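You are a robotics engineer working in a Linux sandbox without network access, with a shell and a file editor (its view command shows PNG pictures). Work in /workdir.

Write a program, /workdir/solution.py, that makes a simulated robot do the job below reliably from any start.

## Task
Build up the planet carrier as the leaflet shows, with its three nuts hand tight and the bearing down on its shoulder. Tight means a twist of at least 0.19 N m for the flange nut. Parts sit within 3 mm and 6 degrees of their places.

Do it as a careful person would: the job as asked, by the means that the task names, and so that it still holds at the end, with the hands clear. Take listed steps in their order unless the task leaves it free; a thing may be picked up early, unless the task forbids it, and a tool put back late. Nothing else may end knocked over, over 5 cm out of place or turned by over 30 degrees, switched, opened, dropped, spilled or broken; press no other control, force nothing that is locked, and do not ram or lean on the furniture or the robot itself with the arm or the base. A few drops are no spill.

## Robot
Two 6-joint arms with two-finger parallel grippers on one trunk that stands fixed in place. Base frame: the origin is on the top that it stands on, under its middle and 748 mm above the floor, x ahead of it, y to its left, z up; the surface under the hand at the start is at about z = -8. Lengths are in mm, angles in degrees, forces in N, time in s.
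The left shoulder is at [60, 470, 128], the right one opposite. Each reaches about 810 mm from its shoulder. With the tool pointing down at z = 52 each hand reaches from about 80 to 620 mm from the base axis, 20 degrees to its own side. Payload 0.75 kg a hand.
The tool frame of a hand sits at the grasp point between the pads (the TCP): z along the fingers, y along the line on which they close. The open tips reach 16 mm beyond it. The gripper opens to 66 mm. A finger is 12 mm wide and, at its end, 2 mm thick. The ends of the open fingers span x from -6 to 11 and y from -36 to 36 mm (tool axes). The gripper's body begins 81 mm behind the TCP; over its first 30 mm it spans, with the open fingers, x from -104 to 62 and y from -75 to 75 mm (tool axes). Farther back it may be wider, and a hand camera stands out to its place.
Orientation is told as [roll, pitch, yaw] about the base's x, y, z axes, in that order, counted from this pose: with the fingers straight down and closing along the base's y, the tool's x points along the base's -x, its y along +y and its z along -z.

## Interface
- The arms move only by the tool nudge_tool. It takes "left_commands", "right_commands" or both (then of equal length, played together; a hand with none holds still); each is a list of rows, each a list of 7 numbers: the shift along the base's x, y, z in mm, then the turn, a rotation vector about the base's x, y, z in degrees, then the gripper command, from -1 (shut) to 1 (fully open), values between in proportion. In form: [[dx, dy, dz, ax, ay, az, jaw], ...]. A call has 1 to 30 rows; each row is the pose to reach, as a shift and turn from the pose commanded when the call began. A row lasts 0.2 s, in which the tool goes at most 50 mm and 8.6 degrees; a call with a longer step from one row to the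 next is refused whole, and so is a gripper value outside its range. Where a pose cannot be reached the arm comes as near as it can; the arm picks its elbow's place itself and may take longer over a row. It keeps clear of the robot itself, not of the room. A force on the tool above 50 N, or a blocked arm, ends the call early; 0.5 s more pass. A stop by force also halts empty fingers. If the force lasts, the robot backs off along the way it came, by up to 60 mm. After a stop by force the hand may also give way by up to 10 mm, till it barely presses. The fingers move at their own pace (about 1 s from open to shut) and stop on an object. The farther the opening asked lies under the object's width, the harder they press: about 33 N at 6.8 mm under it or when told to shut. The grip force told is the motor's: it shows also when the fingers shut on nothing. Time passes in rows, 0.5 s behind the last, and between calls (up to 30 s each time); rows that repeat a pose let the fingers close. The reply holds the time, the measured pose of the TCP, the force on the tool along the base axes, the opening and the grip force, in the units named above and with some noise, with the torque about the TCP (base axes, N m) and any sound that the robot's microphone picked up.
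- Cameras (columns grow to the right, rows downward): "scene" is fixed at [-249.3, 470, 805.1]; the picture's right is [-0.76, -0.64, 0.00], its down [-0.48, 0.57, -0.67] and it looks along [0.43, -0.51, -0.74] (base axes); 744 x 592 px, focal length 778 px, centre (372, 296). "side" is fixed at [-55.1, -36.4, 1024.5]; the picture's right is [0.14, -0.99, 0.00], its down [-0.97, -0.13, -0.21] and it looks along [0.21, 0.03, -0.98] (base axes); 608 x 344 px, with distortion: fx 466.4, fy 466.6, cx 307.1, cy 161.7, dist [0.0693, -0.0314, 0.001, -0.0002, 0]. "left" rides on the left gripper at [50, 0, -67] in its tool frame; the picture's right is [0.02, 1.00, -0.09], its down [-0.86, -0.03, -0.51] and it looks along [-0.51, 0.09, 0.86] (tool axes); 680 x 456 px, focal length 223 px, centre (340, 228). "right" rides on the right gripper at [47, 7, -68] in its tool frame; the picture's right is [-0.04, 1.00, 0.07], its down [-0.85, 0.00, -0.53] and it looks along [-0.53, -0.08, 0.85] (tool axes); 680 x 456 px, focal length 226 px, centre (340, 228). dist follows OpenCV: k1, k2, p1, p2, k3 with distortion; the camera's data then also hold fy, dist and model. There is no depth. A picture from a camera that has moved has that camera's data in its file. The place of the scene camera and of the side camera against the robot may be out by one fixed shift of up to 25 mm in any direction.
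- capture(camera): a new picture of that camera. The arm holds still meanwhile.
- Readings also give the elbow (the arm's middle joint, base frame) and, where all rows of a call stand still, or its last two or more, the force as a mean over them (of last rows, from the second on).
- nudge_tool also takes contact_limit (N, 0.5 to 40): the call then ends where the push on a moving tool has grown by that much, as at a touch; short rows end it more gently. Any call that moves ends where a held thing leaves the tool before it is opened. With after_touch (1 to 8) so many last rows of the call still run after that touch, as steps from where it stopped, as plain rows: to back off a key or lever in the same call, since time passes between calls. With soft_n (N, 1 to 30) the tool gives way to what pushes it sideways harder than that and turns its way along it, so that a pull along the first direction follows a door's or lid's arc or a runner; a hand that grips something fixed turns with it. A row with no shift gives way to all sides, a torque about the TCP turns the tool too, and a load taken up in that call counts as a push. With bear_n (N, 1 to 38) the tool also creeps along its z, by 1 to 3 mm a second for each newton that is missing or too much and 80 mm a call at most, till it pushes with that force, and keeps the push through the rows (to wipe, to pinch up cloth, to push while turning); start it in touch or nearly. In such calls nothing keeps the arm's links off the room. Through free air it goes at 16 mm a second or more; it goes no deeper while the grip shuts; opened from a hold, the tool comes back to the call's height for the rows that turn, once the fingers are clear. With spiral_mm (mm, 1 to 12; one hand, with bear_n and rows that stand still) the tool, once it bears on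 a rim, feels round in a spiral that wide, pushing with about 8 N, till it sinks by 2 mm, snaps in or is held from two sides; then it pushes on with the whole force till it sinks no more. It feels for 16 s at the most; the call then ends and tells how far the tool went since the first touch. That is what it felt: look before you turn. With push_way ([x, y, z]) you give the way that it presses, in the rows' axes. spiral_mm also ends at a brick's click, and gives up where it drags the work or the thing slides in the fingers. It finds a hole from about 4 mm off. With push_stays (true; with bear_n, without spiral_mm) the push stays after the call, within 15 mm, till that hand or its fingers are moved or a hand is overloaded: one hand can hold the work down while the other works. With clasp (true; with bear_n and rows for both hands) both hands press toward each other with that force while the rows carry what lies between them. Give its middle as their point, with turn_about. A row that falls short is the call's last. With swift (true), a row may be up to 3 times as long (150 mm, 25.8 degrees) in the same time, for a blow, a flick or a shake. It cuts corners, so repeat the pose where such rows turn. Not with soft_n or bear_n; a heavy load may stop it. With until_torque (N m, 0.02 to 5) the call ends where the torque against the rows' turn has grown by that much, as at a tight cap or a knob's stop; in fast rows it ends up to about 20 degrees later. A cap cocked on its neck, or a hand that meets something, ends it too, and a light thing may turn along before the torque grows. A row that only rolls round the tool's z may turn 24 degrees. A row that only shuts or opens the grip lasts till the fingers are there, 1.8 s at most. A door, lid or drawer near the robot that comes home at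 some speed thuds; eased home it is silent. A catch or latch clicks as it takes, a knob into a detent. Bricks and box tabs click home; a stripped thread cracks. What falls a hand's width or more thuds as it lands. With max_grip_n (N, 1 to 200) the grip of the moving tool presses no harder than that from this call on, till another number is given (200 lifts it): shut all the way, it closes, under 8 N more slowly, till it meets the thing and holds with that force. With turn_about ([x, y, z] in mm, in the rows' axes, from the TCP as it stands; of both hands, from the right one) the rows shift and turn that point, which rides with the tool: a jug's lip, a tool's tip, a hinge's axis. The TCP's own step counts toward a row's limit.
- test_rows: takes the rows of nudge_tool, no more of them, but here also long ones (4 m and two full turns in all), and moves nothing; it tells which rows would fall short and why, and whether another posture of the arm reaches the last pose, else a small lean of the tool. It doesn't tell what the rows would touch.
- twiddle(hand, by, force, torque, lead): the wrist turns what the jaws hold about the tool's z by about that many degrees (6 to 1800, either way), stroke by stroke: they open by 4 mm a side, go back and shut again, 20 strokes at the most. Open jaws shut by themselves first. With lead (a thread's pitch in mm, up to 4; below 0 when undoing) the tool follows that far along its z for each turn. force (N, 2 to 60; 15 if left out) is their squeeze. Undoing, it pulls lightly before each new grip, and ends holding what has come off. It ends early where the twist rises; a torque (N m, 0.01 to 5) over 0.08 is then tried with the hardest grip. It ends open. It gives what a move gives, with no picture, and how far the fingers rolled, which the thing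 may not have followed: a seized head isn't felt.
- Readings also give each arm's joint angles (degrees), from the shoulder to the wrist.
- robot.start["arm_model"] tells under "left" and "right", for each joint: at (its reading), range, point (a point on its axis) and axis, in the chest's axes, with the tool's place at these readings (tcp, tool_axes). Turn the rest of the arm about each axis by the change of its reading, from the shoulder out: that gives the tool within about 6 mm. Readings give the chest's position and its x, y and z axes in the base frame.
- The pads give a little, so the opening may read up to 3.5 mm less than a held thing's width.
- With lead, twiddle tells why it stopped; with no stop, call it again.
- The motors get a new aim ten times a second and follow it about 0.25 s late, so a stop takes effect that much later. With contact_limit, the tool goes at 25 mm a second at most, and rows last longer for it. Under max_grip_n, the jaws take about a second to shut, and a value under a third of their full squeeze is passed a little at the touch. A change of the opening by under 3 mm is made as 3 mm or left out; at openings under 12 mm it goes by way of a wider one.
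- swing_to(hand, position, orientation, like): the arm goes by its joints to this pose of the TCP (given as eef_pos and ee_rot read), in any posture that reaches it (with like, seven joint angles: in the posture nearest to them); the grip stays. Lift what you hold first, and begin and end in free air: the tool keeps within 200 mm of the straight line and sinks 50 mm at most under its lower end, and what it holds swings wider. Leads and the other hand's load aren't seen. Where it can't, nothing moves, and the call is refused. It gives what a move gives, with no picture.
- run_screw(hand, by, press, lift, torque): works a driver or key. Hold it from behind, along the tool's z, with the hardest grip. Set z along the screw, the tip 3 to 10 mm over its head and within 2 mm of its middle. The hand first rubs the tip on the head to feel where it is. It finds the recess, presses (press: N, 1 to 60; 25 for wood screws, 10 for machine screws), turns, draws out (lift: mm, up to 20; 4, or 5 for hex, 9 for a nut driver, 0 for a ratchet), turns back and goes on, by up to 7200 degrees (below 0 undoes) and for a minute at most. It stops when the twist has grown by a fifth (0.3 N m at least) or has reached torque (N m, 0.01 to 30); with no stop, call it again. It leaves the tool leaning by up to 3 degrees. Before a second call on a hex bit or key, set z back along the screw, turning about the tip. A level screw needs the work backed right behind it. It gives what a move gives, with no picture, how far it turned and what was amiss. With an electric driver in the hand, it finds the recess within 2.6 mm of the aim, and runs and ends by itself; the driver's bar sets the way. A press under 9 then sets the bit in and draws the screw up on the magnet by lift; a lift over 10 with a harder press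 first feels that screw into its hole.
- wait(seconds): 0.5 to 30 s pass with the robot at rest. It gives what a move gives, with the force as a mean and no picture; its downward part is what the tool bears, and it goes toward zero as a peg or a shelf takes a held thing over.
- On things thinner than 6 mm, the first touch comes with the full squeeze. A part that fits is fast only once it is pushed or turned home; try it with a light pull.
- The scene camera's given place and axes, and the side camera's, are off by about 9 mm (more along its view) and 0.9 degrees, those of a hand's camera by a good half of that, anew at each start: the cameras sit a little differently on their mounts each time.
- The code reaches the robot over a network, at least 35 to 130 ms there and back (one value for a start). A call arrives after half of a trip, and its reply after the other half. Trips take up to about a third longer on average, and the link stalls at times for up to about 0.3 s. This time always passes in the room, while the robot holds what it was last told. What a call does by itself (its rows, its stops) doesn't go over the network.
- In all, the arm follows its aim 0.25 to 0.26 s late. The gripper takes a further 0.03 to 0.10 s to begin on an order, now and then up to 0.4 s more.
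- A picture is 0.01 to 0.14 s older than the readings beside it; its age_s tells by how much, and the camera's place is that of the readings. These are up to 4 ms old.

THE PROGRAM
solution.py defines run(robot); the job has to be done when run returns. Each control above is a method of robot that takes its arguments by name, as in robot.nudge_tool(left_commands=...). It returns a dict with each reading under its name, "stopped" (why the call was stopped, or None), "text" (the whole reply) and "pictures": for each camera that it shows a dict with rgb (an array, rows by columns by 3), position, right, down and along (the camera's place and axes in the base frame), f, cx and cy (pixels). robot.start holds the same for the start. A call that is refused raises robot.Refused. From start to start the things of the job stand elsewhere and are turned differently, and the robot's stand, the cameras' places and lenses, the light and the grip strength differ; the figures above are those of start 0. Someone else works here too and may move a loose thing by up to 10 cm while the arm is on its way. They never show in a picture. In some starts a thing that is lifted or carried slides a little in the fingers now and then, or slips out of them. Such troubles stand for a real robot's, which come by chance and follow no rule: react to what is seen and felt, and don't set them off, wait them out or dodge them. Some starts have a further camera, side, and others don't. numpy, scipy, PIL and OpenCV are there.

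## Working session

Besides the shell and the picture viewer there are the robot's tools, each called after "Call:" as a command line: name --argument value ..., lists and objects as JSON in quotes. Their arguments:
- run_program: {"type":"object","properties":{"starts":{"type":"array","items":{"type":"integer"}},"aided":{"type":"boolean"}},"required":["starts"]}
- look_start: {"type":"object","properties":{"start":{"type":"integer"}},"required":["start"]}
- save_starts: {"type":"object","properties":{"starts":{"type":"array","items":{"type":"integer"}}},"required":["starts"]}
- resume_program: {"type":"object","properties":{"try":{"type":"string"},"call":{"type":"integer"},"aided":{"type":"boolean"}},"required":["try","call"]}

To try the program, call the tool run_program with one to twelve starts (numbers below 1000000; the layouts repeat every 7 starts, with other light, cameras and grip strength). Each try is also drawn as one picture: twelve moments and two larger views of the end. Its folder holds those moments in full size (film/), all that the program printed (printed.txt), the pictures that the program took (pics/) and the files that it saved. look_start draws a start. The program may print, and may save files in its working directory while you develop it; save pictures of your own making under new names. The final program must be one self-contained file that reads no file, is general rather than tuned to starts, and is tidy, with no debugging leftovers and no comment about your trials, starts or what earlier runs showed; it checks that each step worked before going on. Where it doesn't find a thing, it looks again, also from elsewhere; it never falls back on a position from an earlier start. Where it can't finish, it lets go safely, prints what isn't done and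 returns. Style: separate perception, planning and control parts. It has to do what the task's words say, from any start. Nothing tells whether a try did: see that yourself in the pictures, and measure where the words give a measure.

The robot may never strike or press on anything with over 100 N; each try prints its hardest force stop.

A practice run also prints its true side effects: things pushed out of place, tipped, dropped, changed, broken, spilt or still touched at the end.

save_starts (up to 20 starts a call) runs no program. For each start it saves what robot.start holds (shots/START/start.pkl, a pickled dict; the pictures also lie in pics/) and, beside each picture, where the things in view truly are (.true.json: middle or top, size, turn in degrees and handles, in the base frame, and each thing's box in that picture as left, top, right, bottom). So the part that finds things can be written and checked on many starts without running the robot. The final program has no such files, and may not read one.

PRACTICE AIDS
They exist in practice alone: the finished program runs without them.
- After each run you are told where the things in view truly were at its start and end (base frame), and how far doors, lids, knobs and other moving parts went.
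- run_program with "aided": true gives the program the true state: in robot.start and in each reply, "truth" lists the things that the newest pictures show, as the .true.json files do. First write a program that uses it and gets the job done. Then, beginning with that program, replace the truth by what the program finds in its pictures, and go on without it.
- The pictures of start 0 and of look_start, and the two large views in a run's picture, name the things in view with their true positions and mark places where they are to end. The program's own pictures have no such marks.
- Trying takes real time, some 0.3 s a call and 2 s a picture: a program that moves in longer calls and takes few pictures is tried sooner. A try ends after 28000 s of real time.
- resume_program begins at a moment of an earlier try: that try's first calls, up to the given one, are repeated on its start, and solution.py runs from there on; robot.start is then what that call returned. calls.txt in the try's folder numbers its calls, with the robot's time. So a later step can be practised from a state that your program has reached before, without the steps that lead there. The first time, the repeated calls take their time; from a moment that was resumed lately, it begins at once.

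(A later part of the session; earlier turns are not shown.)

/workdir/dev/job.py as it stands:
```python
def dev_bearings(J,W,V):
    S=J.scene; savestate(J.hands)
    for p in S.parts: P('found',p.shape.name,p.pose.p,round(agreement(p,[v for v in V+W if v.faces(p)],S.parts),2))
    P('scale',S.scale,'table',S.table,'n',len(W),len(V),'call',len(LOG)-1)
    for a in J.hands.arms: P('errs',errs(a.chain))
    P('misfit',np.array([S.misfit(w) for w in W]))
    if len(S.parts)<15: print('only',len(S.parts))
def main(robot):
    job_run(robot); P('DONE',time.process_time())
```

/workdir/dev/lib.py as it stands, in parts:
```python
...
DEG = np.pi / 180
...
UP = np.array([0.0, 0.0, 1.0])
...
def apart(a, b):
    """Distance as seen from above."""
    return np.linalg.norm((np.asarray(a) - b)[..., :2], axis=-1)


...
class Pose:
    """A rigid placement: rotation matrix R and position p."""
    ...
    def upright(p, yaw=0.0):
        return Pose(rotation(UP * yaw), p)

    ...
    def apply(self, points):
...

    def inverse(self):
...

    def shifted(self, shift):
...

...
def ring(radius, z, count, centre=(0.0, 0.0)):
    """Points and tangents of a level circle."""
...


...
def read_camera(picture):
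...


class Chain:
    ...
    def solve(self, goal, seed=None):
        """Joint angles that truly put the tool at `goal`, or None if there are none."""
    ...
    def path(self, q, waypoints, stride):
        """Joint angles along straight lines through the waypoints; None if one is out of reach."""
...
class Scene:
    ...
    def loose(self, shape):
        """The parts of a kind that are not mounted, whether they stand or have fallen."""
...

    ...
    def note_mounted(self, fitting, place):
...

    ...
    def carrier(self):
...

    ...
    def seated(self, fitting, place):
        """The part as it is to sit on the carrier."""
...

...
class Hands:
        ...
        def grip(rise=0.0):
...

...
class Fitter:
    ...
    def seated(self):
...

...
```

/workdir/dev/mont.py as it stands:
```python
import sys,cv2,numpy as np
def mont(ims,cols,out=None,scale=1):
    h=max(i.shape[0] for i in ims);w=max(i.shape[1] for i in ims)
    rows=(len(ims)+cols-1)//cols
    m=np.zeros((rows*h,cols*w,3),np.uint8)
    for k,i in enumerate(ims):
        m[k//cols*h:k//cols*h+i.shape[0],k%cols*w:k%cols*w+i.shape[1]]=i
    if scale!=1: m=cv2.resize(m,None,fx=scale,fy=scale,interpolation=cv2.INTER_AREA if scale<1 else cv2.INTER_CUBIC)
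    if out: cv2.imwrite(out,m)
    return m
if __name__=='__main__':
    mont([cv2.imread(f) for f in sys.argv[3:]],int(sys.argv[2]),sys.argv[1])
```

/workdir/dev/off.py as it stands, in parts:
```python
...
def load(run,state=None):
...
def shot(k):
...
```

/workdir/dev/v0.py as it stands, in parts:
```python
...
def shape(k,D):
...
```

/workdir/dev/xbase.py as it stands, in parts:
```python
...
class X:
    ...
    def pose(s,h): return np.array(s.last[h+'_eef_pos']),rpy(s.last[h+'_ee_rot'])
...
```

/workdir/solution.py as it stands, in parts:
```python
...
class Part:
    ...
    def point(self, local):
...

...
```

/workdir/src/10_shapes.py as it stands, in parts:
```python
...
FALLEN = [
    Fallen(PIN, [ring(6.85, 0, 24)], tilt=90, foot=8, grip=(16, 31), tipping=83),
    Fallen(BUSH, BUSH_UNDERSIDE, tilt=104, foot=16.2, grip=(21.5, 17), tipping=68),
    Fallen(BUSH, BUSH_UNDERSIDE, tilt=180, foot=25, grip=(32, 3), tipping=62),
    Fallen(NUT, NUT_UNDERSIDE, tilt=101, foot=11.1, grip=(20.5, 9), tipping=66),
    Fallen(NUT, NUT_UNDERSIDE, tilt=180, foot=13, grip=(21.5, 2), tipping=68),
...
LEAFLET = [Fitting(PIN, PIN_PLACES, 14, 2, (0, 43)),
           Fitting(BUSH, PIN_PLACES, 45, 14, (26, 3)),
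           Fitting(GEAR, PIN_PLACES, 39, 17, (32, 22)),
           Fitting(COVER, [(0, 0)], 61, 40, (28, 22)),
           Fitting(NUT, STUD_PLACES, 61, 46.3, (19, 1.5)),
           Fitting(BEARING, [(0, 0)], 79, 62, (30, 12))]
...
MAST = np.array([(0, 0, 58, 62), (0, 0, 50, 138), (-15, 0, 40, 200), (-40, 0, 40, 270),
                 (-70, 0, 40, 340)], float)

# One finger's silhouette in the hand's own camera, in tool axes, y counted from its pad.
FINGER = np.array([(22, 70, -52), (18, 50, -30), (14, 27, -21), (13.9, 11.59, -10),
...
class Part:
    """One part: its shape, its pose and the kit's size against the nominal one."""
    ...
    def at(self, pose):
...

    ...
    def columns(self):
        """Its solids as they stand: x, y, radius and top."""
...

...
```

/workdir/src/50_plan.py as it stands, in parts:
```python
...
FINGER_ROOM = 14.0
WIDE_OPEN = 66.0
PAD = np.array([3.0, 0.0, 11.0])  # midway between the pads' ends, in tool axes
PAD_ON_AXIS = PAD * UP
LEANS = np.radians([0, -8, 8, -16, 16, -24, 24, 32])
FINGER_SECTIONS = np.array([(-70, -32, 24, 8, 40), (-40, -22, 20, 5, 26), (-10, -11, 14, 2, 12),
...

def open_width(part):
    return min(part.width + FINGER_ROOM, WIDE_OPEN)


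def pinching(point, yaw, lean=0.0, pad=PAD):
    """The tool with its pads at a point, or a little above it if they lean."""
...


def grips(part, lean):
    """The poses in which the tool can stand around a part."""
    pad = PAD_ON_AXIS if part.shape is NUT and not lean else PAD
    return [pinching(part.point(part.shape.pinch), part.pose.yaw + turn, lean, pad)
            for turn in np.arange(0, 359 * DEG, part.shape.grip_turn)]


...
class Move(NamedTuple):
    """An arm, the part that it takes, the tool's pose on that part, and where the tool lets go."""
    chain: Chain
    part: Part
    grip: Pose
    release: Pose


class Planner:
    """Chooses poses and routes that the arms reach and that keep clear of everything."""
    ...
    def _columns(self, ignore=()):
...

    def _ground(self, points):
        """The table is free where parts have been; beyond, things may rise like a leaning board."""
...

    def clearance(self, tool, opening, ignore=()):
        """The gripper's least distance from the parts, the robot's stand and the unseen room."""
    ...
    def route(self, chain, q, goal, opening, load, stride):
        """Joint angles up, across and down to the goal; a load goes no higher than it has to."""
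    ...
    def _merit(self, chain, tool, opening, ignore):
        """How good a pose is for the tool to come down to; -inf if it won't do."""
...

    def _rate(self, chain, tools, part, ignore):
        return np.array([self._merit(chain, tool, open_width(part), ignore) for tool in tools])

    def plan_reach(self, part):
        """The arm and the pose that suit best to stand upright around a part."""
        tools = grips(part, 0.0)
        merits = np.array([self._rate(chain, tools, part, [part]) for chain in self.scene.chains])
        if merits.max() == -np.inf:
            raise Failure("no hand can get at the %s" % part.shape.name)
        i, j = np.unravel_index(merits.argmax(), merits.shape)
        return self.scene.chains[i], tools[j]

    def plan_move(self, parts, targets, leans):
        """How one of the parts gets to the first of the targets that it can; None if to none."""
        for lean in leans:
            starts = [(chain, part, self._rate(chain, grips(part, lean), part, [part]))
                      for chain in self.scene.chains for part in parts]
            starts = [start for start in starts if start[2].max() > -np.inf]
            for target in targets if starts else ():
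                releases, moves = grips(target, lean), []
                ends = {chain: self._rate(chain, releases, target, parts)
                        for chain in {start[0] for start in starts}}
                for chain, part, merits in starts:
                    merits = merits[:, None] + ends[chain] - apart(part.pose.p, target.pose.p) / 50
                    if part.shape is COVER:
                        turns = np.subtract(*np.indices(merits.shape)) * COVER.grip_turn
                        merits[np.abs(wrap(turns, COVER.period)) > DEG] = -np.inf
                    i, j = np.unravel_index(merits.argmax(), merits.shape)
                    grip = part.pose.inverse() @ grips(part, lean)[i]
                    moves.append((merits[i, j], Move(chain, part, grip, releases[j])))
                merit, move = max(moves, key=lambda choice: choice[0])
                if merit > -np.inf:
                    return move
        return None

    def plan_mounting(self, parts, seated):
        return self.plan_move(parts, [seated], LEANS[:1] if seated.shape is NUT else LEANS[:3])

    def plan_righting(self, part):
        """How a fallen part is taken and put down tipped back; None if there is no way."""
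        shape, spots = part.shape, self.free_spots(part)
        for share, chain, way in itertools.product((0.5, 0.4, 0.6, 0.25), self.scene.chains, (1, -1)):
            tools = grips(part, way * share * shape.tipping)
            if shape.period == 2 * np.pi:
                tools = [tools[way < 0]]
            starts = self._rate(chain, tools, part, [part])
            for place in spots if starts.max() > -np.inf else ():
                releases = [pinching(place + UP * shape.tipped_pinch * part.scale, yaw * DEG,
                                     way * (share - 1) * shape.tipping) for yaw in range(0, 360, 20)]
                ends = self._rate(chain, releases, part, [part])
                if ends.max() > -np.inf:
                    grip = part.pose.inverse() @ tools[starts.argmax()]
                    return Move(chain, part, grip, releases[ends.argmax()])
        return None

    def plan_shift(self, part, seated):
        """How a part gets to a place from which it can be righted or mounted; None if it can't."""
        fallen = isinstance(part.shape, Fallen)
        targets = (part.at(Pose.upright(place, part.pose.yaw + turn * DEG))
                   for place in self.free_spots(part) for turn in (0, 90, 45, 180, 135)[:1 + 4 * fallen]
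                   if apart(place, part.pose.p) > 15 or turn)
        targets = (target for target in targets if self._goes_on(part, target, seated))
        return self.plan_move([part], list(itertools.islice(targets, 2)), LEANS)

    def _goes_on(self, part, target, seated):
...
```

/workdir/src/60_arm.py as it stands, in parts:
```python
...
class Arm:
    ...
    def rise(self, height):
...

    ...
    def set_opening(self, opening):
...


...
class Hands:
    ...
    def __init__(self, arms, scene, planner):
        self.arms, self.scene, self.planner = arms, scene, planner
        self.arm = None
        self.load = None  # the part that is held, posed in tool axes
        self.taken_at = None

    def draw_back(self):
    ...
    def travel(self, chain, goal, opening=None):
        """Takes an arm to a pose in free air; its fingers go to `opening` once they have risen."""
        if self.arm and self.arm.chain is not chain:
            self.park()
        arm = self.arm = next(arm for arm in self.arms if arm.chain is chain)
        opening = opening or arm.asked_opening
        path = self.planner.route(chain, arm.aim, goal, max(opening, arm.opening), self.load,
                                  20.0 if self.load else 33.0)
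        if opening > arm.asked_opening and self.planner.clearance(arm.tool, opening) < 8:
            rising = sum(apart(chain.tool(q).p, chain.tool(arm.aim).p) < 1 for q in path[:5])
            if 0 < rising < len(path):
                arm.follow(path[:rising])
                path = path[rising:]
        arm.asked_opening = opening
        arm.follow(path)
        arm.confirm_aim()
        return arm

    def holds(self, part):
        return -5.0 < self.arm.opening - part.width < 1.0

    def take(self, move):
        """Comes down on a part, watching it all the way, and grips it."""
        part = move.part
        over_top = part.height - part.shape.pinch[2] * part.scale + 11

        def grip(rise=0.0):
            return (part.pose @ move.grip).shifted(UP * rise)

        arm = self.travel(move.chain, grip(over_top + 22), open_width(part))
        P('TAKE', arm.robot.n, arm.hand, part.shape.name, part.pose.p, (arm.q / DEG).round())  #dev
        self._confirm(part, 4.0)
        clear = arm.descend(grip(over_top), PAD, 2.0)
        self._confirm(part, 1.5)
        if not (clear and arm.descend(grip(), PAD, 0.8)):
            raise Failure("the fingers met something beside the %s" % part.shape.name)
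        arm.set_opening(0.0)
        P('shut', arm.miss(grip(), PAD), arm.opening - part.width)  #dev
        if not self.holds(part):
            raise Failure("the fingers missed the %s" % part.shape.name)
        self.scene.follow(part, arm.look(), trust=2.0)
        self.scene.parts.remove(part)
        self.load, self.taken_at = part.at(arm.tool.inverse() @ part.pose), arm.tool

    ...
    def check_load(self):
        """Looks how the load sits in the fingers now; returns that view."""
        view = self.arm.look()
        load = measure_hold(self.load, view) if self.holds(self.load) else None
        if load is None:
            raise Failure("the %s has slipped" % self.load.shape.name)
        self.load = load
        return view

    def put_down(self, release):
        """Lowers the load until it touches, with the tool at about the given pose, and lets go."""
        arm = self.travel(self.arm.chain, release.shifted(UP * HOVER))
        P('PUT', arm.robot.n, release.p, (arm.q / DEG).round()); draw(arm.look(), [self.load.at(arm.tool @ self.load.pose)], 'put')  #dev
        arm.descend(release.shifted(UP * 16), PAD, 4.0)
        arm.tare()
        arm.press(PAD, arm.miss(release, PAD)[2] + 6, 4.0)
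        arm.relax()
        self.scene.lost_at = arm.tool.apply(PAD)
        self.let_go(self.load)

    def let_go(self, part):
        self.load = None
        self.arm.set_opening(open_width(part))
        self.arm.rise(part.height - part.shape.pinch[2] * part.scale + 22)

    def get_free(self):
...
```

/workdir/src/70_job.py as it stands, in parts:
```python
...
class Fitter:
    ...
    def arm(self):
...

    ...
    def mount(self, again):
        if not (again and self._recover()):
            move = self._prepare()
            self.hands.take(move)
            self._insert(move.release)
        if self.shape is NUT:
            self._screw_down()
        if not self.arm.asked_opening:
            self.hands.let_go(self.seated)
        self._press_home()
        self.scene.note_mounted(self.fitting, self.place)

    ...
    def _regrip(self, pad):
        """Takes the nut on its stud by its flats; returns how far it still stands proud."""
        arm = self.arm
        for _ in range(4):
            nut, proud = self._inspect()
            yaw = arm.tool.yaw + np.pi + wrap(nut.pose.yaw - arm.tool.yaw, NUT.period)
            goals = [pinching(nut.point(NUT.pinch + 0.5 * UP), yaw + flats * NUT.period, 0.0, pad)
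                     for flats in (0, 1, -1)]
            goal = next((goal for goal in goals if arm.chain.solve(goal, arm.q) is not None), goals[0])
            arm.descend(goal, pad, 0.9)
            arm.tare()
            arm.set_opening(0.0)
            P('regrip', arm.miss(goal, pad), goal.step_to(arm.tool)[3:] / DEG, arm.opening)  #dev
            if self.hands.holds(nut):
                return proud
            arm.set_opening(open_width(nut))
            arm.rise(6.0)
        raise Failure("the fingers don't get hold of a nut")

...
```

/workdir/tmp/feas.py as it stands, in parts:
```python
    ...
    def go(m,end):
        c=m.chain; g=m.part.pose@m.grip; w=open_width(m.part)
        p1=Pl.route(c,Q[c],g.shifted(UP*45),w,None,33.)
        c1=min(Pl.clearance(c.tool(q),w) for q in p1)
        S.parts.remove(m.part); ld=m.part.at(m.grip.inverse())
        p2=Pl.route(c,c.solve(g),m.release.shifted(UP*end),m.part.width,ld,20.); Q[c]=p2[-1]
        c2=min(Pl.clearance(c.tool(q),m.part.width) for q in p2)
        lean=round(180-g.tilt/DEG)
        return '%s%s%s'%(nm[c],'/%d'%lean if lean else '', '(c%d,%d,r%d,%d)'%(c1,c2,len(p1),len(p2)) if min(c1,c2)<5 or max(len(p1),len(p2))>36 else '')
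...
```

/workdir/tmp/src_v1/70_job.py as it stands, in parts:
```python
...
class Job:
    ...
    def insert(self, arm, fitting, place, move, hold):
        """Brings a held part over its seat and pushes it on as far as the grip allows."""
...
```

View /workdir/tmp/m.jpg

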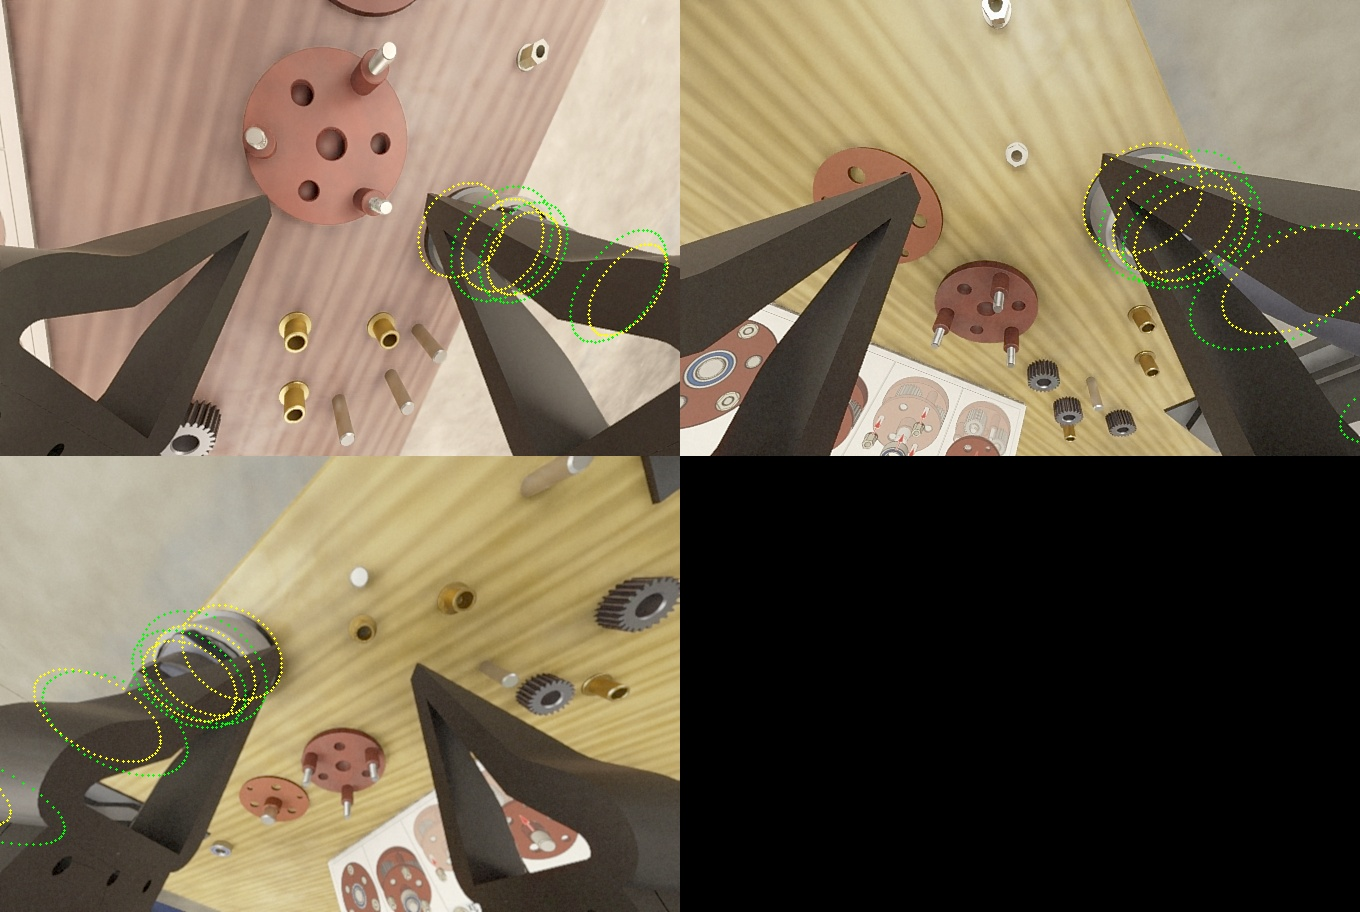

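```bash
cd /workdir && cat > tmp/t14.py <<'E'
import sys; sys.path.insert(0,'dev')
from off import *
M=np.array([(0,0,57,50),(0,0,48,72),(0,0,40,135),(-15,0,32,175),(-34,0,32,220),(-58,0,34,275),(-85,0,36,340)],float)
ims=[]
for k,cam in ((0,'scene'),(2,'scene'),(5,'scene'),(0,'side'),(2,'side'),(5,'side')):
    st,ch,S,T=shot(k); pic=st['pictures'][cam]; C=read_camera(pic)
    d=json.load(open(f'shots/{k}/pics/000_{cam}.true.json'))['things']
    def pr(P):
        s=C.inverse().apply(P); return np.array([pic['cx'],pic['cy']])+pic['f']*s[...,:2]/s[...,2:]
    e=[(np.hypot(*x['centre'][:2]),np.mean(np.reshape(x['box'],(2,2)),0)-pr(np.array(x['centre']))) for x in d if x['name'] in('planet pin','flanged bush','flange nut')]
    off=np.median([b for a,b in sorted(e,key=lambda t:t[0])[:5]],0)
    K=2 if cam=='scene' else 4
    im=cv2.resize(np.uint8(255*(np.asarray(pic['rgb'])[...,::-1]/255)**0.6),None,fx=K,fy=K,interpolation=cv2.INTER_CUBIC)
    b=S.table
    for x,y,r,t in M:
        for z in (b,t):
            for u in (pr(ring(r,z,40,(x,y))[0])+off)*K: cv2.circle(im,tuple(int(a) for a in u),1,(0,255,0) if z==t else (0,255,255),-1)
        b=t
    c=(pr(np.array([-10,0,110.]))+off)*K
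    ims.append(cv2.getRectSubPix(im,(440,480),(float(c[0]),float(c[1]))))
mont(ims,3,'tmp/m.jpg')
E
python3 tmp/t14.py
```

```text
(no output)
```

View /workdir/tmp/m.jpg

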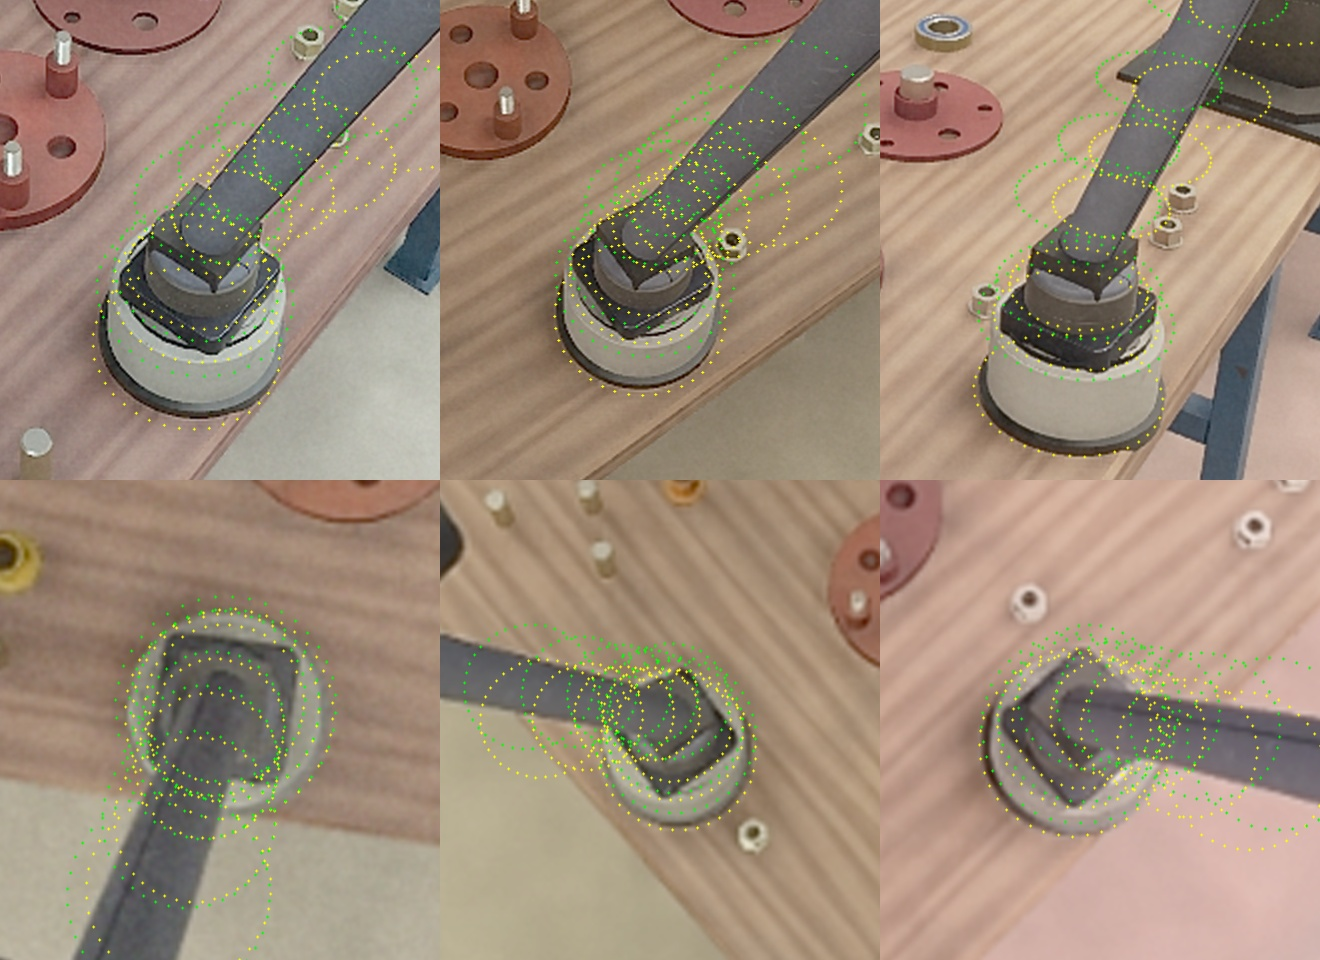

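```bash
cd /workdir && python3 - <<'E'
p='/workdir/src/10_shapes.py'; s=open(p).read()
a=s.index("MAST = "); b=s.index("# One finger's")
s=s[:a]+"""MAST = np.array([(0, 0, 56, 62), (0, 0, 52, 86), (0, 0, 40, 135), (-15, 0, 34, 175),
                 (-34, 0, 34, 220), (-58, 0, 36, 275), (-85, 0, 38, 340)], float)

"""+s[b:]
open(p,'w').write(s)
p='/workdir/src/50_plan.py'; s=open(p).read()
s=s.replace("LEANS = np.radians([0, -8, 8, -16, 16, -24, 24, 32])","LEANS = np.radians([0, 8, -8, 16, -16, 24, -24, 32, -32, -40])")
open(p,'w').write(s)
E
dev/build.sh dev/dev.py dev/job.py
(python3 tmp/feas.py 1 2 3 > tmp/f1.txt 2>&1 & python3 tmp/feas.py 4 5 6 > tmp/f2.txt 2>&1; wait); cat tmp/f1.txt tmp/f2.txt
cat > tmp/feas2.py <<'E'
import sys; sys.path.insert(0,'dev')
from off import *
rng=np.random.default_rng(int(sys.argv[1]))
for k in map(int,sys.argv[2:]):
  for fi,F in enumerate(FALLEN):
    out=[]
    for tr in range(4):
        st,ch,S,T=shot(k); Pl=Planner(S); Pl._ground(np.zeros((1,3))); nm={c:h[0] for h,c in ch.items()}
        for f in LEAFLET:
            if f.shape.name==F.name: break
            for pl in f.places: S.parts.remove(S.loose(f.shape)[0]); S.note_mounted(f,pl)
        p0=S.loose(f.shape)[tr%3]; S.parts.remove(p0)
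        while True:
            xy=p0.pose.p+(S.carrier.pose.p-p0.pose.p)*rng.uniform(0,.5)+np.r_[rng.normal(0,25,2),0]
            p=Part(F,Pose.upright(xy,rng.uniform(-3,3)),S.scale)
            cols=np.vstack([Pl._columns(),MAST])
            if (apart(p.columns()[:,None,:2],cols[:,:2])-cols[:,2]-p.columns()[:,2:3]).min()>0 and xy[0]>-30: break
        S.parts.append(p); t0=time.time(); seated=S.seated(f,f.places[0])
        m=Pl.plan_righting(p); tag='R'
        if m is None: m=Pl.plan_shift(p,seated); tag='S'
        if m is None: out.append('STUCK%s %.0fs'%(xy[:2].round(),time.time()-t0)); continue
        g=p.pose@m.grip; c=m.chain; S.parts.remove(p); ld=p.at(m.grip.inverse())
        try: n=len(Pl.route(c,c.solve(g),m.release.shifted(UP*36),p.width,ld,20.))
        except Failure: n=-1
        ft=(m.release@ld.pose@F.rest).tilt/DEG
        out.append('%s%s %d>%d t%d r%d %.0fs'%(tag,nm[c],180-g.tilt/DEG,180-m.release.tilt/DEG,ft,n,time.time()-t0))
    print(k,fi,F.name,' | '.join(out),flush=True)
E
(timeout 500 python3 tmp/feas2.py 0 0 > tmp/f1.txt 2>&1 & timeout 500 python3 tmp/feas2.py 1 4 > tmp/f2.txt 2>&1; wait); cat tmp/f1.txt tmp/f2.txt
```

```text
1 n15 cal[11, 16] pin l/8 shift:r/24 r shift:l/16 r bush r l l/8(c17,36,r17,40) gear r l l/8 cover r nut r[330] r[324] shift:r/16(c18,18,r11,43) r[325] bearing r 19s
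2 n15 cal[13, 14] pin l l l bush l l l gear l l l cover r nut r[325] r[325] shift:r/32(c4,4,r38,44) r[330] bearing r 10s
3 n15 cal[12, 15] pin l l l bush l l l gear l l l cover r nut r[330] r[329] r[324] bearing r 9s
4 n15 cal[12, 13] pin l l l bush l l shift:l/16(c6,6,r37,42) l gear l l l cover r nut r[325] r[324] r[325] bearing r 12s
5 n15 cal[13, 11] pin l l l bush l l l gear l l l cover r nut shift:r/24 l[330] r[325] r[325] bearing r 10s
6 n15 cal[11, 14] pin l l l(c23,18,r15,38) bush l l l gear l l l cover r nut r[330] r[195] r[324] bearing r 9s
0 0 pin STUCK[64. 93.] 0s | Rl 41>41 t7 r33 0s | Rl 41>41 t173 r32 0s | Sr 40>40 t90 r7 0s
0 1 bush Rl 34>34 t36 r28 0s | Sl 0>0 t104 r6 1s | Rl 34>34 t36 r13 0s | Rl 34>34 t36 r41 1s
0 2 bush Rl 30>30 t118 r20 0s | Rl 30>31 t117 r17 0s | Rl 31>30 t117 r13 0s | Rl 30>30 t118 r16 0s
0 3 nut Sr 32>32 t101 r6 1s | Rr 26>39 t35 r38 1s | Rr 33>33 t35 r18 0s | STUCK[  38. -108.] 1s
0 4 nut Rr 34>34 t112 r38 1s | Rr 34>34 t111 r17 1s | Rr 34>34 t111 r19 1s | Rr 34>34 t111 r21 0s
0 5 gear Rl 28>28 t33 r27 0s | Rl 28>28 t146 r23 0s | Rl 28>28 t146 r20 0s | Rl 28>28 t33 r14 0s
4 0 pin Rl 41>41 t7 r41 1s | Rl 41>41 t6 r37 0s | Rl 41>41 t173 r15 0s | Rl 41>41 t6 r37 0s
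4 1 bush STUCK[26. 79.] 0s | Rl 27>40 t36 r14 0s | Rl 34>34 t36 r22 0s | Sr 0>0 t104 r16 1s
4 2 bush Rl 30>30 t118 r33 0s | Rl 30>31 t117 r21 0s | Rl 31>31 t117 r15 0s | Rl 30>30 t118 r26 0s
4 3 nut Rr 33>33 t35 r30 0s | Rr 33>33 t34 r16 0s | Rl 26>39 t35 r24 1s | Sr 16>16 t101 r41 2s
4 4 nut Rr 34>34 t112 r45 1s | Rr 34>34 t111 r14 0s | Rl 34>34 t111 r20 0s | Rr 34>34 t111 r43 1s
4 5 gear Rl 28>28 t33 r18 0s | Rl 28>28 t33 r27 0s | Rl 28>28 t33 r22 0s | Rl 28>28 t33 r13 0s
```

```bash
cd /workdir && python3 - <<'E'
p='/workdir/src/50_plan.py'; s=open(p).read()
def rep(a,b,n=1):
    global s
    assert s.count(a)>=1,a
    s=s.replace(a,b)
rep('''def open_width(part):
    return min(part.width + FINGER_ROOM, WIDE_OPEN)''','''def opening_for(width):
    return min(width + FINGER_ROOM, WIDE_OPEN)''')
rep('''def grips(part, lean):
    """The poses in which the tool can stand around a part."""
''','''def grips(part, lean, endwise=False):
    """The poses in which the tool can stand around a part, or at both ends of one that lies."""
    if endwise:
        return [pinching(part.point(part.shape.pinch * UP), part.pose.yaw + turn * DEG, lean)
                for turn in (90, -90)]
''')
rep('''    """An arm, the part that it takes, the tool's pose on that part, and where the tool lets go."""
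    chain: Chain
    part: Part
    grip: Pose
    release: Pose''','''    """How an arm takes a part and where it lets go."""
    chain: Chain
    part: Part
    width: float  # of the part between the pads
    grip: Pose  # of the tool, in the part's axes
    release: Pose  # of the tool''')
rep('''    def _rate(self, chain, tools, part, ignore):
        return np.array([self._merit(chain, tool, open_width(part), ignore) for tool in tools])''','''    def _rate(self, chain, tools, width, ignore):
        return np.array([self._merit(chain, tool, opening_for(width), ignore) for tool in tools])''')
rep("self._rate(chain, tools, part, [part]) for chain","self._rate(chain, tools, part.width, ()) for chain")
rep('''    def plan_move(self, parts, targets, leans):
        """How one of the parts gets to the first of the targets that it can; None if to none."""
        for lean in leans:
            starts = [(chain, part, self._rate(chain, grips(part, lean), part, [part]))''','''    def _plan_move(self, parts, targets, leans, endwise=False):
        """How one of the parts gets to the first of the targets that it can; None if to none."""
        for lean in leans if parts else ():
            width = parts[0].shape.body.height * parts[0].scale if endwise else parts[0].width
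            starts = [(chain, part, self._rate(chain, grips(part, lean, endwise), width, [part]))''')
rep("releases, moves = grips(target, lean), []","releases, moves = grips(target, lean, endwise), []")
rep("self._rate(chain, releases, target, parts)","self._rate(chain, releases, width, parts)")
rep("grips(part, lean)[i]","grips(part, lean, endwise)[i]")
rep("Move(chain, part, grip, releases[j])","Move(chain, part, width, grip, releases[j])")
rep("return self.plan_move(parts, [seated]","return self._plan_move(parts, [seated]")
rep("starts = self._rate(chain, tools, part, [part])","starts = self._rate(chain, tools, part.width, [part])")
rep("ends = self._rate(chain, releases, part, [part])","ends = self._rate(chain, releases, part.width, [part])")
rep("Move(chain, part, grip, releases[ends.argmax()])","Move(chain, part, part.width, grip, releases[ends.argmax()])")
rep('''        return self.plan_move([part], list(itertools.islice(targets, 2)), LEANS)
''','''        targets = list(itertools.islice(targets, 2))
        moves = (self._plan_move([part], targets, [lean], endwise) for lean in LEANS
                 for endwise in ((False, True) if part.shape.grip_turn == np.pi else (False,)))
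        return next(filter(None, moves), None)
''')
open(p,'w').write(s)
p='/workdir/src/60_arm.py'; s=open(p).read()
rep('''    def holds(self, part):
        return -5.0 < self.arm.opening - part.width < 1.0''','''    def holds(self, width):
        return -5.0 < self.arm.opening - width < 1.0''')
rep("over_top = part.height - part.shape.pinch[2] * part.scale + 11","over_top = part.height - move.grip.apply(PAD)[2] + 12")
rep("grip(over_top + 22), open_width(part))","grip(over_top + 22), opening_for(move.width))")
rep("arm.opening - part.width)  #dev","arm.opening - move.width)  #dev")
rep("if not self.holds(part):","if not self.holds(move.width):")
rep("if self.holds(self.load) else","if self.holds(self.load.width) else")
rep('''        self.let_go(self.load)

    def let_go(self, part):
        self.load = None
        self.arm.set_opening(open_width(part))
        self.arm.rise(part.height - part.shape.pinch[2] * part.scale + 22)
''','''        self.let_go()

    def let_go(self):
        self.load = None
        self.arm.set_opening(opening_for(self.arm.opening + 2))
''')
rep('''                self.load = None
                arm.set_opening(arm.opening + FINGER_ROOM + 2)
''','''                self.let_go()
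''')
rep('''        if opening > arm.asked_opening and self.planner.clearance(arm.tool, opening) < 8:
            rising''','''        if opening != arm.asked_opening:
            rising''')
open(p,'w').write(s)
p='/workdir/src/70_job.py'; s=open(p).read()
rep('''            self.hands.let_go(self.seated)
''','''            self.hands.let_go()
            self.arm.rise((self.shape.height - self.shape.pinch[2]) * self.scene.scale + 22)
''')
rep("open_width(part)","opening_for(part.width)")
rep("self.hands.holds(nut)","self.hands.holds(nut.width)")
rep("open_width(nut)","opening_for(nut.width)")
open(p,'w').write(s)
for p in ('tmp/feas.py',):
    s=open(p).read(); rep("open_width(m.part)","opening_for(m.width)"); open(p,'w').write(s)
E
dev/build.sh dev/dev.py dev/job.py; python3 -m pyflakes solution.py 2>&1 | head
(timeout 500 python3 tmp/feas2.py 0 0 1 2 > tmp/f1.txt 2>&1 & timeout 500 python3 tmp/feas2.py 1 4 5 6 > tmp/f2.txt 2>&1; wait); cat tmp/f1.txt tmp/f2.txt | grep "STUCK\|r-1\|Error"
```

```text
python3.13: No module named pyflakes
0 0 pin STUCK[64. 93.] 0s | Rl 41>41 t7 r33 0s | Rl 41>41 t173 r32 0s | Sl 24>24 t90 r7 0s
0 3 nut Sr 16>16 t101 r6 1s | Rr 26>39 t35 r38 1s | Rr 33>33 t35 r18 0s | STUCK[  38. -108.] 1s
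4 1 bush STUCK[26. 79.] 0s | Rl 27>40 t36 r14 0s | Rl 34>34 t36 r22 0s | Sr 0>0 t104 r16 1s
5 1 bush STUCK[259. 107.] 0s | Rl 34>34 t36 r24 0s | Rl 34>34 t36 r13 0s | Rl 34>34 t36 r23 0s
5 3 nut STUCK[ 86. -18.] 0s | Rr 33>33 t35 r16 0s | Rl 33>33 t35 r24 1s | Sr 24>24 t101 r6 0s
5 4 nut Rr 27>40 t112 r47 1s | Rl 34>34 t111 r52 1s | Rl 34>34 t112 r18 0s | STUCK[110.  -7.] 1s
6 3 nut Rr 26>39 t35 r17 0s | STUCK[ 24. -99.] 1s | Sr 0>0 t101 r16 1s | Sr 0>0 t101 r4 2s
```

```bash
cd /workdir && sed -i "s|        if m is None: out.append('STUCK|        if m is None:\n            print('  spots',len(Pl.free_spots(p)),'yaw',round(p.pose.yaw/DEG),[(q.shape.name,round(apart(q.pose.p,p.pose.p))) for q in S.parts if 0<apart(q.pose.p,p.pose.p)<q.radius+50])\n            for e in (False,True): print('  ',[[(round(Pl.clearance(g,opening_for(F.body.height*S.scale if e else p.width),[p])),''.join(nm[c] for c in ch.values() if c.solve(g) is not None)) for g in grips(p,l*DEG,e)[:2]] for l in (0,16,-16,32,-32)])\n&|" tmp/feas2.py; (timeout 500 python3 tmp/feas2.py 0 0  > tmp/f1.txt 2>&1 & timeout 500 python3 tmp/feas2.py 1 4 5 6 > tmp/f2.txt 2>&1; wait); cat tmp/f1.txt tmp/f2.txt | grep "STUCK\|r-1\|Error\|^  " | cut -c1-170
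```

```text
  spots 8 yaw -166 [('bush', 39)]
   [[(-35, 'lr'), (-25, 'lr')], [(-39, 'lr'), (0, 'lr')], [(-22, 'lr'), (-32, 'lr')], [(-35, 'lr'), (-1, 'lr')], [(-1, 'lr'), (-39, 'lr')]]
   [[(-30, 'lr'), (-22, 'lr')], [(-31, 'lr'), (4, 'l')], [(-17, 'l'), (-28, 'lr')], [(-34, 'lr'), (-4, 'l')], [(1, 'l'), (-31, 'lr')]]
0 0 pin STUCK[64. 93.] 1s | Rl 41>41 t7 r33 0s | Rl 41>41 t173 r32 0s | Sl 24>24 t90 r7 0s
  spots 8 yaw 170 []
   [[(-21, 'lr'), (-15, 'lr')], [(-28, 'lr'), (-7, 'lr')], [(-15, 'lr'), (-15, 'lr')], [(-28, 'lr'), (-16, 'r')], [(0, 'r'), (-21, 'lr')]]
   [[(-8, 'lr'), (-30, 'r')], [(8, 'r'), (-34, 'lr')], [(-29, 'lr'), (-15, 'r')], [(19, 'r'), (-34, 'lr')], [(-36, 'lr'), (18, 'r')]]
0 3 nut Sr 16>16 t101 r6 1s | Rr 26>39 t35 r38 1s | Rr 33>33 t35 r18 0s | STUCK[  38. -108.] 1s
  spots 8 yaw -82 []
   [[(-24, 'l'), (-27, 'lr')], [(-27, 'l'), (-15, 'l')], [(-28, 'l'), (-32, 'lr')], [(-40, 'lr'), (8, 'l')], [(-11, 'l'), (-35, 'lr')]]
   [[(-34, 'lr'), (-31, 'lr')], [(-28, 'lr'), (-29, 'lr')], [(-31, 'lr'), (-31, 'lr')], [(-4, 'lr'), (-32, 'lr')], [(-31, 'lr'), (-23, 'lr')]]
4 1 bush STUCK[26. 79.] 0s | Rl 27>40 t36 r14 0s | Rl 34>34 t36 r22 0s | Sr 0>0 t104 r16 1s
  spots 8 yaw 2 [('carrier', 104), ('gear', 48)]
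   [[(1, 'l'), (0, 'l')], [(-1, 'l'), (0, 'lr')], [(-1, 'lr'), (-1, 'l')], [(-43, 'l'), (-1, 'lr')], [(-1, 'lr'), (-3, 'l')]]
   [[(-5, 'l'), (-4, 'l')], [(-6, 'l'), (-2, 'lr')], [(-2, 'lr'), (-6, 'l')], [(-7, 'l'), (-5, 'lr')], [(-1, 'lr'), (-6, 'l')]]
5 1 bush STUCK[259. 107.] 0s | Rl 34>34 t36 r24 0s | Rl 34>34 t36 r13 0s | Rl 34>34 t36 r23 0s
  spots 8 yaw -163 []
   [[(-31, 'lr'), (-23, 'lr')], [(-33, 'lr'), (-8, 'lr')], [(-22, 'lr'), (-31, 'lr')], [(-39, 'lr'), (-14, 'lr')], [(-15, 'lr'), (-33, 'lr')]]
   [[(-28, 'lr'), (-31, 'lr')], [(-28, 'lr'), (-34, 'lr')], [(-27, 'lr'), (-22, 'lr')], [(2, 'r'), (-36, 'lr')], [(-31, 'lr'), (-17, 'lr')]]
5 3 nut STUCK[ 86. -18.] 0s | Rr 33>33 t35 r16 0s | Rl 33>33 t35 r24 1s | Sr 24>24 t101 r6 0s
  spots 8 yaw -77 [('carrier', 105)]
   [[(-9, 'lr'), (-25, 'lr')], [(-9, 'lr'), (-5, 'lr')], [(-9, 'lr'), (-23, 'lr')], [(1, 'lr'), (-9, 'lr')], [(-9, 'lr'), (-26, 'lr')]]
   [[(-14, 'lr'), (-33, 'lr')], [(-3, 'lr'), (-33, 'lr')], [(-32, 'lr'), (-11, 'lr')], [(-13, 'lr'), (-40, 'lr')], [(-39, 'lr'), (-14, 'lr')]]
5 4 nut Rr 27>40 t112 r47 1s | Rl 34>34 t111 r52 1s | Rl 34>34 t112 r18 0s | STUCK[110.  -7.] 1s
  spots 8 yaw 0 [('nut', 58)]
   [[(-16, 'lr'), (-16, 'lr')], [(-16, 'lr'), (-16, 'lr')], [(-17, 'lr'), (-16, 'lr')], [(-12, 'lr'), (-16, 'lr')], [(-17, 'lr'), (-11, 'lr')]]
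   [[(-31, 'r'), (-15, 'l')], [(-37, 'r'), (3, 'r')], [(-14, 'r'), (-37, 'l')], [(-34, 'lr'), (12, 'r')], [(13, 'r'), (-49, 'l')]]
6 3 nut Rr 26>39 t35 r17 0s | STUCK[ 24. -99.] 1s | Sr 0>0 t101 r16 1s | Sr 0>0 t101 r4 2s
```

```bash
cd /workdir; nohup sh -c 'while true; do echo $(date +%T) $(free -m | awk "/Mem/{print \$3,\$7}") $(ps -eo rss,pcpu,comm --sort=-rss | head -7 | tail -6 | awk "{printf \"%d/%s \", \$1/1024, \$2}"); sleep 120; done' > tmp/mem.txt 2>&1 &
sleep 1
```

```text
(no output)
```

Call:
run_program --starts '[1,2,5,6]' --aided true

```text
start 1: the program ran to its end; ended at 229 s after 186 calls; force stops 0; side effects: none; picture: runs/017_start1/film.png
truly, at the start (base frame, mm): planet pin middle [77.0, 27.0, 17.0], turned -42.0 degrees; flanged bush middle [149.0, 44.0, 8.0], turned -101.0 degrees; planet gear middle [273.0, 51.0, 7.0], turned -43.0 degrees; planet pin middle [197.0, 217.0, 17.0], turned -94.0 degrees; flanged bush middle [104.0, 110.0, 8.0], turned -68.0 degrees; planet gear middle [281.0, 183.0, 7.0], turned -81.0 degrees; planet pin middle [39.0, 90.0, 17.0], turned -62.0 degrees; flanged bush middle [7.0, 217.0, 8.0], turned -81.0 degrees; planet gear middle [178.0, 269.0, 7.0], turned -17.0 degrees; carrier cover middle [295.0, -251.0, 15.0], turned -59.0 degrees; blue-sealed bearing middle [216.0, -459.0, 2.0], turned -51.0 degrees; flange nut middle [54.0, -96.0, 2.0], turned -101.0 degrees; flange nut middle [33.0, -261.0, 2.0], turned -54.0 degrees; flange nut middle [120.0, -237.0, 2.0], turned -95.0 degrees; planet carrier middle [230.0, -57.0, 25.0], turned -105.0 degrees; leaflet middle [522.0, -101.0, 127.0], turned -92.0 degrees
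truly, at the end (base frame, mm): planet pin middle [77.0, 27.0, 17.0], turned -42.0 degrees; flanged bush middle [149.0, 44.0, 8.0], turned -101.0 degrees; planet gear middle [273.0, 51.0, 7.0], turned -43.0 degrees; planet pin middle [197.0, 217.0, 17.0], turned -94.0 degrees; flanged bush middle [104.0, 110.0, 8.0], turned -68.0 degrees; planet gear middle [281.0, 183.0, 7.0], turned -81.0 degrees; planet pin middle [39.0, 90.0, 17.0], turned -62.0 degrees; flanged bush middle [7.0, 217.0, 8.0], turned -81.0 degrees; planet gear middle [178.0, 269.0, 7.0], turned -17.0 degrees; carrier cover middle [295.0, -251.0, 15.0], turned -59.0 degrees; blue-sealed bearing middle [216.0, -459.0, 2.0], turned -51.0 degrees; flange nut middle [54.0, -96.0, 2.0], turned -101.0 degrees; flange nut middle [33.0, -261.0, 2.0], turned -54.0 degrees; flange nut middle [120.0, -237.0, 2.0], turned -95.0 degrees; planet carrier middle [230.0, -57.0, 25.0], turned -105.0 degrees; leaflet middle [522.0, -101.0, 127.0], turned -92.0 degrees
61 a pose is out of reach
126 a pose is out of reach
185 a pose is out of reach
Stopped, because a pose is out of reach. Not mounted: 1 x cover, 1 x bearing, 3 x gear, 3 x bush, 3 x nut, 3 x pin.

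start 2: the program ran to its end; ended at 128 s after 102 calls; force stops 0; side effects: none; picture: runs/017_start2/film.png
truly, at the start (base frame, mm): planet pin middle [41.0, 150.0, 15.0], turned -67.0 degrees; flanged bush middle [128.0, 170.0, 5.0], turned -100.0 degrees; planet gear middle [232.0, 158.0, 4.0], turned -69.0 degrees; planet pin middle [62.0, 198.0, 15.0], turned -106.0 degrees; flanged bush middle [113.0, 236.0, 5.0], turned -108.0 degrees; planet gear middle [170.0, 266.0, 4.0], turned -87.0 degrees; planet pin middle [2.0, 231.0, 15.0], turned -112.0 degrees; flanged bush middle [92.0, 291.0, 5.0], turned -117.0 degrees; planet gear middle [250.0, 384.0, 4.0], turned -37.0 degrees; carrier cover middle [205.0, -234.0, 13.0], turned -73.0 degrees; blue-sealed bearing middle [271.0, -346.0, -1.0], turned -78.0 degrees; flange nut middle [8.0, -83.0, -1.0], turned -34.0 degrees; flange nut middle [24.0, -221.0, -1.0], turned -81.0 degrees; flange nut middle [76.0, -305.0, -1.0], turned -127.0 degrees; leaflet middle [417.0, 145.0, 117.0], turned -72.0 degrees; planet carrier middle [218.0, -6.0, 24.0], turned -99.0 degrees
truly, at the end (base frame, mm): planet pin middle [41.0, 150.0, 15.0], turned -67.0 degrees; flanged bush middle [128.0, 170.0, 5.0], turned -100.0 degrees; planet gear middle [232.0, 158.0, 4.0], turned -69.0 degrees; planet pin middle [62.0, 198.0, 15.0], turned -106.0 degrees; flanged bush middle [113.0, 236.0, 5.0], turned -108.0 degrees; planet gear middle [170.0, 266.0, 4.0], turned -87.0 degrees; planet pin middle [2.0, 231.0, 15.0], turned -112.0 degrees; flanged bush middle [92.0, 291.0, 5.0], turned -117.0 degrees; planet gear middle [250.0, 384.0, 4.0], turned -37.0 degrees; carrier cover middle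 [205.0, -234.0, 13.0], turned -73.0 degrees; blue-sealed bearing middle [271.0, -346.0, -1.0], turned -78.0 degrees; flange nut middle [8.0, -83.0, -1.0], turned -34.0 degrees; flange nut middle [24.0, -221.0, -1.0], turned -81.0 degrees; flange nut middle [76.0, -305.0, -1.0], turned -127.0 degrees; leaflet middle [417.0, 145.0, 117.0], turned -73.0 degrees; planet carrier middle [218.0, -6.0, 24.0], turned -99.0 degrees
e; savestate(J.hands)
               ^^^^^^^^^
NameError: name 'savestate' is not defined

start 5: the program ran to its end; ended at 113 s after 93 calls; force stops 0; side effects: none; picture: runs/017_start5/film.png
truly, at the start (base frame, mm): planet pin middle [74.0, 164.0, 16.0], turned -116.0 degrees; flanged bush middle [226.0, 139.0, 6.0], turned -114.0 degrees; planet gear middle [300.0, 132.0, 5.0], turned -80.0 degrees; planet pin middle [74.0, 220.0, 16.0], turned -96.0 degrees; flanged bush middle [0.0, 213.0, 6.0], turned -68.0 degrees; planet gear middle [299.0, 252.0, 5.0], turned -86.0 degrees; planet pin middle [177.0, 230.0, 16.0], turned -98.0 degrees; flanged bush middle [74.0, 314.0, 6.0], turned -44.0 degrees; planet gear middle [178.0, 384.0, 5.0], turned -71.0 degrees; carrier cover middle [262.0, -213.0, 14.0], turned -49.0 degrees; blue-sealed bearing middle [319.0, -336.0, 0.0], turned -115.0 degrees; flange nut middle [85.0, -39.0, 0.0], turned -84.0 degrees; flange nut middle [29.0, -179.0, 0.0], turned -86.0 degrees; flange nut middle [40.0, -224.0, 0.0], turned -92.0 degrees; planet carrier middle [213.0, 14.0, 25.0], turned -95.0 degrees; leaflet middle [492.0, 93.0, 126.0], turned -81.0 degrees
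truly, at the end (base frame, mm): planet pin middle [74.0, 164.0, 16.0], turned -116.0 degrees; flanged bush middle [226.0, 139.0, 6.0], turned -114.0 degrees; planet gear middle [300.0, 132.0, 5.0], turned -80.0 degrees; planet pin middle [74.0, 220.0, 16.0], turned -96.0 degrees; flanged bush middle [0.0, 213.0, 6.0], turned -68.0 degrees; planet gear middle [299.0, 252.0, 5.0], turned -86.0 degrees; planet pin middle [177.0, 230.0, 16.0], turned -98.0 degrees; flanged bush middle [74.0, 314.0, 6.0], turned -44.0 degrees; planet gear middle [178.0, 384.0, 5.0], turned -71.0 degrees; carrier cover middle [262.0, -213.0, 14.0], turned -49.0 degrees; blue-sealed bearing middle [319.0, -336.0, 0.0], turned -115.0 degrees; flange nut middle [85.0, -39.0, 0.0], turned -84.0 degrees; flange nut middle [29.0, -179.0, 0.0], turned -86.0 degrees; flange nut middle [40.0, -224.0, 0.0], turned -92.0 degrees; planet carrier middle [213.0, 14.0, 25.0], turned -95.0 degrees; leaflet middle [492.0, 93.0, 126.0], turned -81.0 degrees
e; savestate(J.hands)
               ^^^^^^^^^
NameError: name 'savestate' is not defined

start 6: the program ran to its end; ended at 118 s after 93 calls; force stops 0; side effects: none; picture: runs/017_start6/film.png
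truly, at the start (base frame, mm): planet pin middle [72.0, 182.0, 16.0], turned -97.0 degrees; flanged bush middle [188.0, 120.0, 6.0], turned -78.0 degrees; planet gear middle [270.0, 146.0, 5.0], turned -85.0 degrees; planet pin middle [18.0, 145.0, 16.0], turned -72.0 degrees; flanged bush middle [126.0, 262.0, 6.0], turned -107.0 degrees; planet gear middle [270.0, 254.0, 5.0], turned -109.0 degrees; planet pin middle [93.0, 219.0, 16.0], turned -135.0 degrees; flanged bush middle [112.0, 324.0, 6.0], turned -75.0 degrees; planet gear middle [319.0, 343.0, 5.0], turned -48.0 degrees; carrier cover middle [248.0, -206.0, 14.0], turned -89.0 degrees; blue-sealed bearing middle [191.0, -341.0, 0.0], turned -95.0 degrees; flange nut middle [73.0, -130.0, 1.0], turned -95.0 degrees; flange nut middle [23.0, -129.0, 1.0], turned -123.0 degrees; flange nut middle [23.0, -180.0, 1.0], turned -128.0 degrees; planet carrier middle [175.0, -30.0, 24.0], turned -74.0 degrees; leaflet middle [453.0, 61.0, 135.0], turned -93.0 degrees
truly, at the end (base frame, mm): planet pin middle [72.0, 182.0, 16.0], turned -97.0 degrees; flanged bush middle [188.0, 120.0, 6.0], turned -78.0 degrees; planet gear middle [270.0, 146.0, 5.0], turned -85.0 degrees; planet pin middle [18.0, 145.0, 16.0], turned -72.0 degrees; flanged bush middle [126.0, 262.0, 6.0], turned -107.0 degrees; planet gear middle [270.0, 254.0, 5.0], turned -109.0 degrees; planet pin middle [93.0, 219.0, 16.0], turned -135.0 degrees; flanged bush middle [112.0, 324.0, 6.0], turned -75.0 degrees; planet gear middle [319.0, 343.0, 5.0], turned -48.0 degrees; carrier cover middle [248.0, -206.0, 14.0], turned -89.0 degrees; blue-sealed bearing middle [191.0, -341.0, 0.0], turned -95.0 degrees; flange nut middle [73.0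, -130.0, 1.0], turned -95.0 degrees; flange nut middle [23.0, -129.0, 1.0], turned -123.0 degrees; flange nut middle [23.0, -180.0, 1.0], turned -128.0 degrees; planet carrier middle [175.0, -30.0, 24.0], turned -74.0 degrees; leaflet middle [453.0, 61.0, 135.0], turned -93.0 degrees
e; savestate(J.hands)
               ^^^^^^^^^
NameError: name 'savestate' is not defined
```

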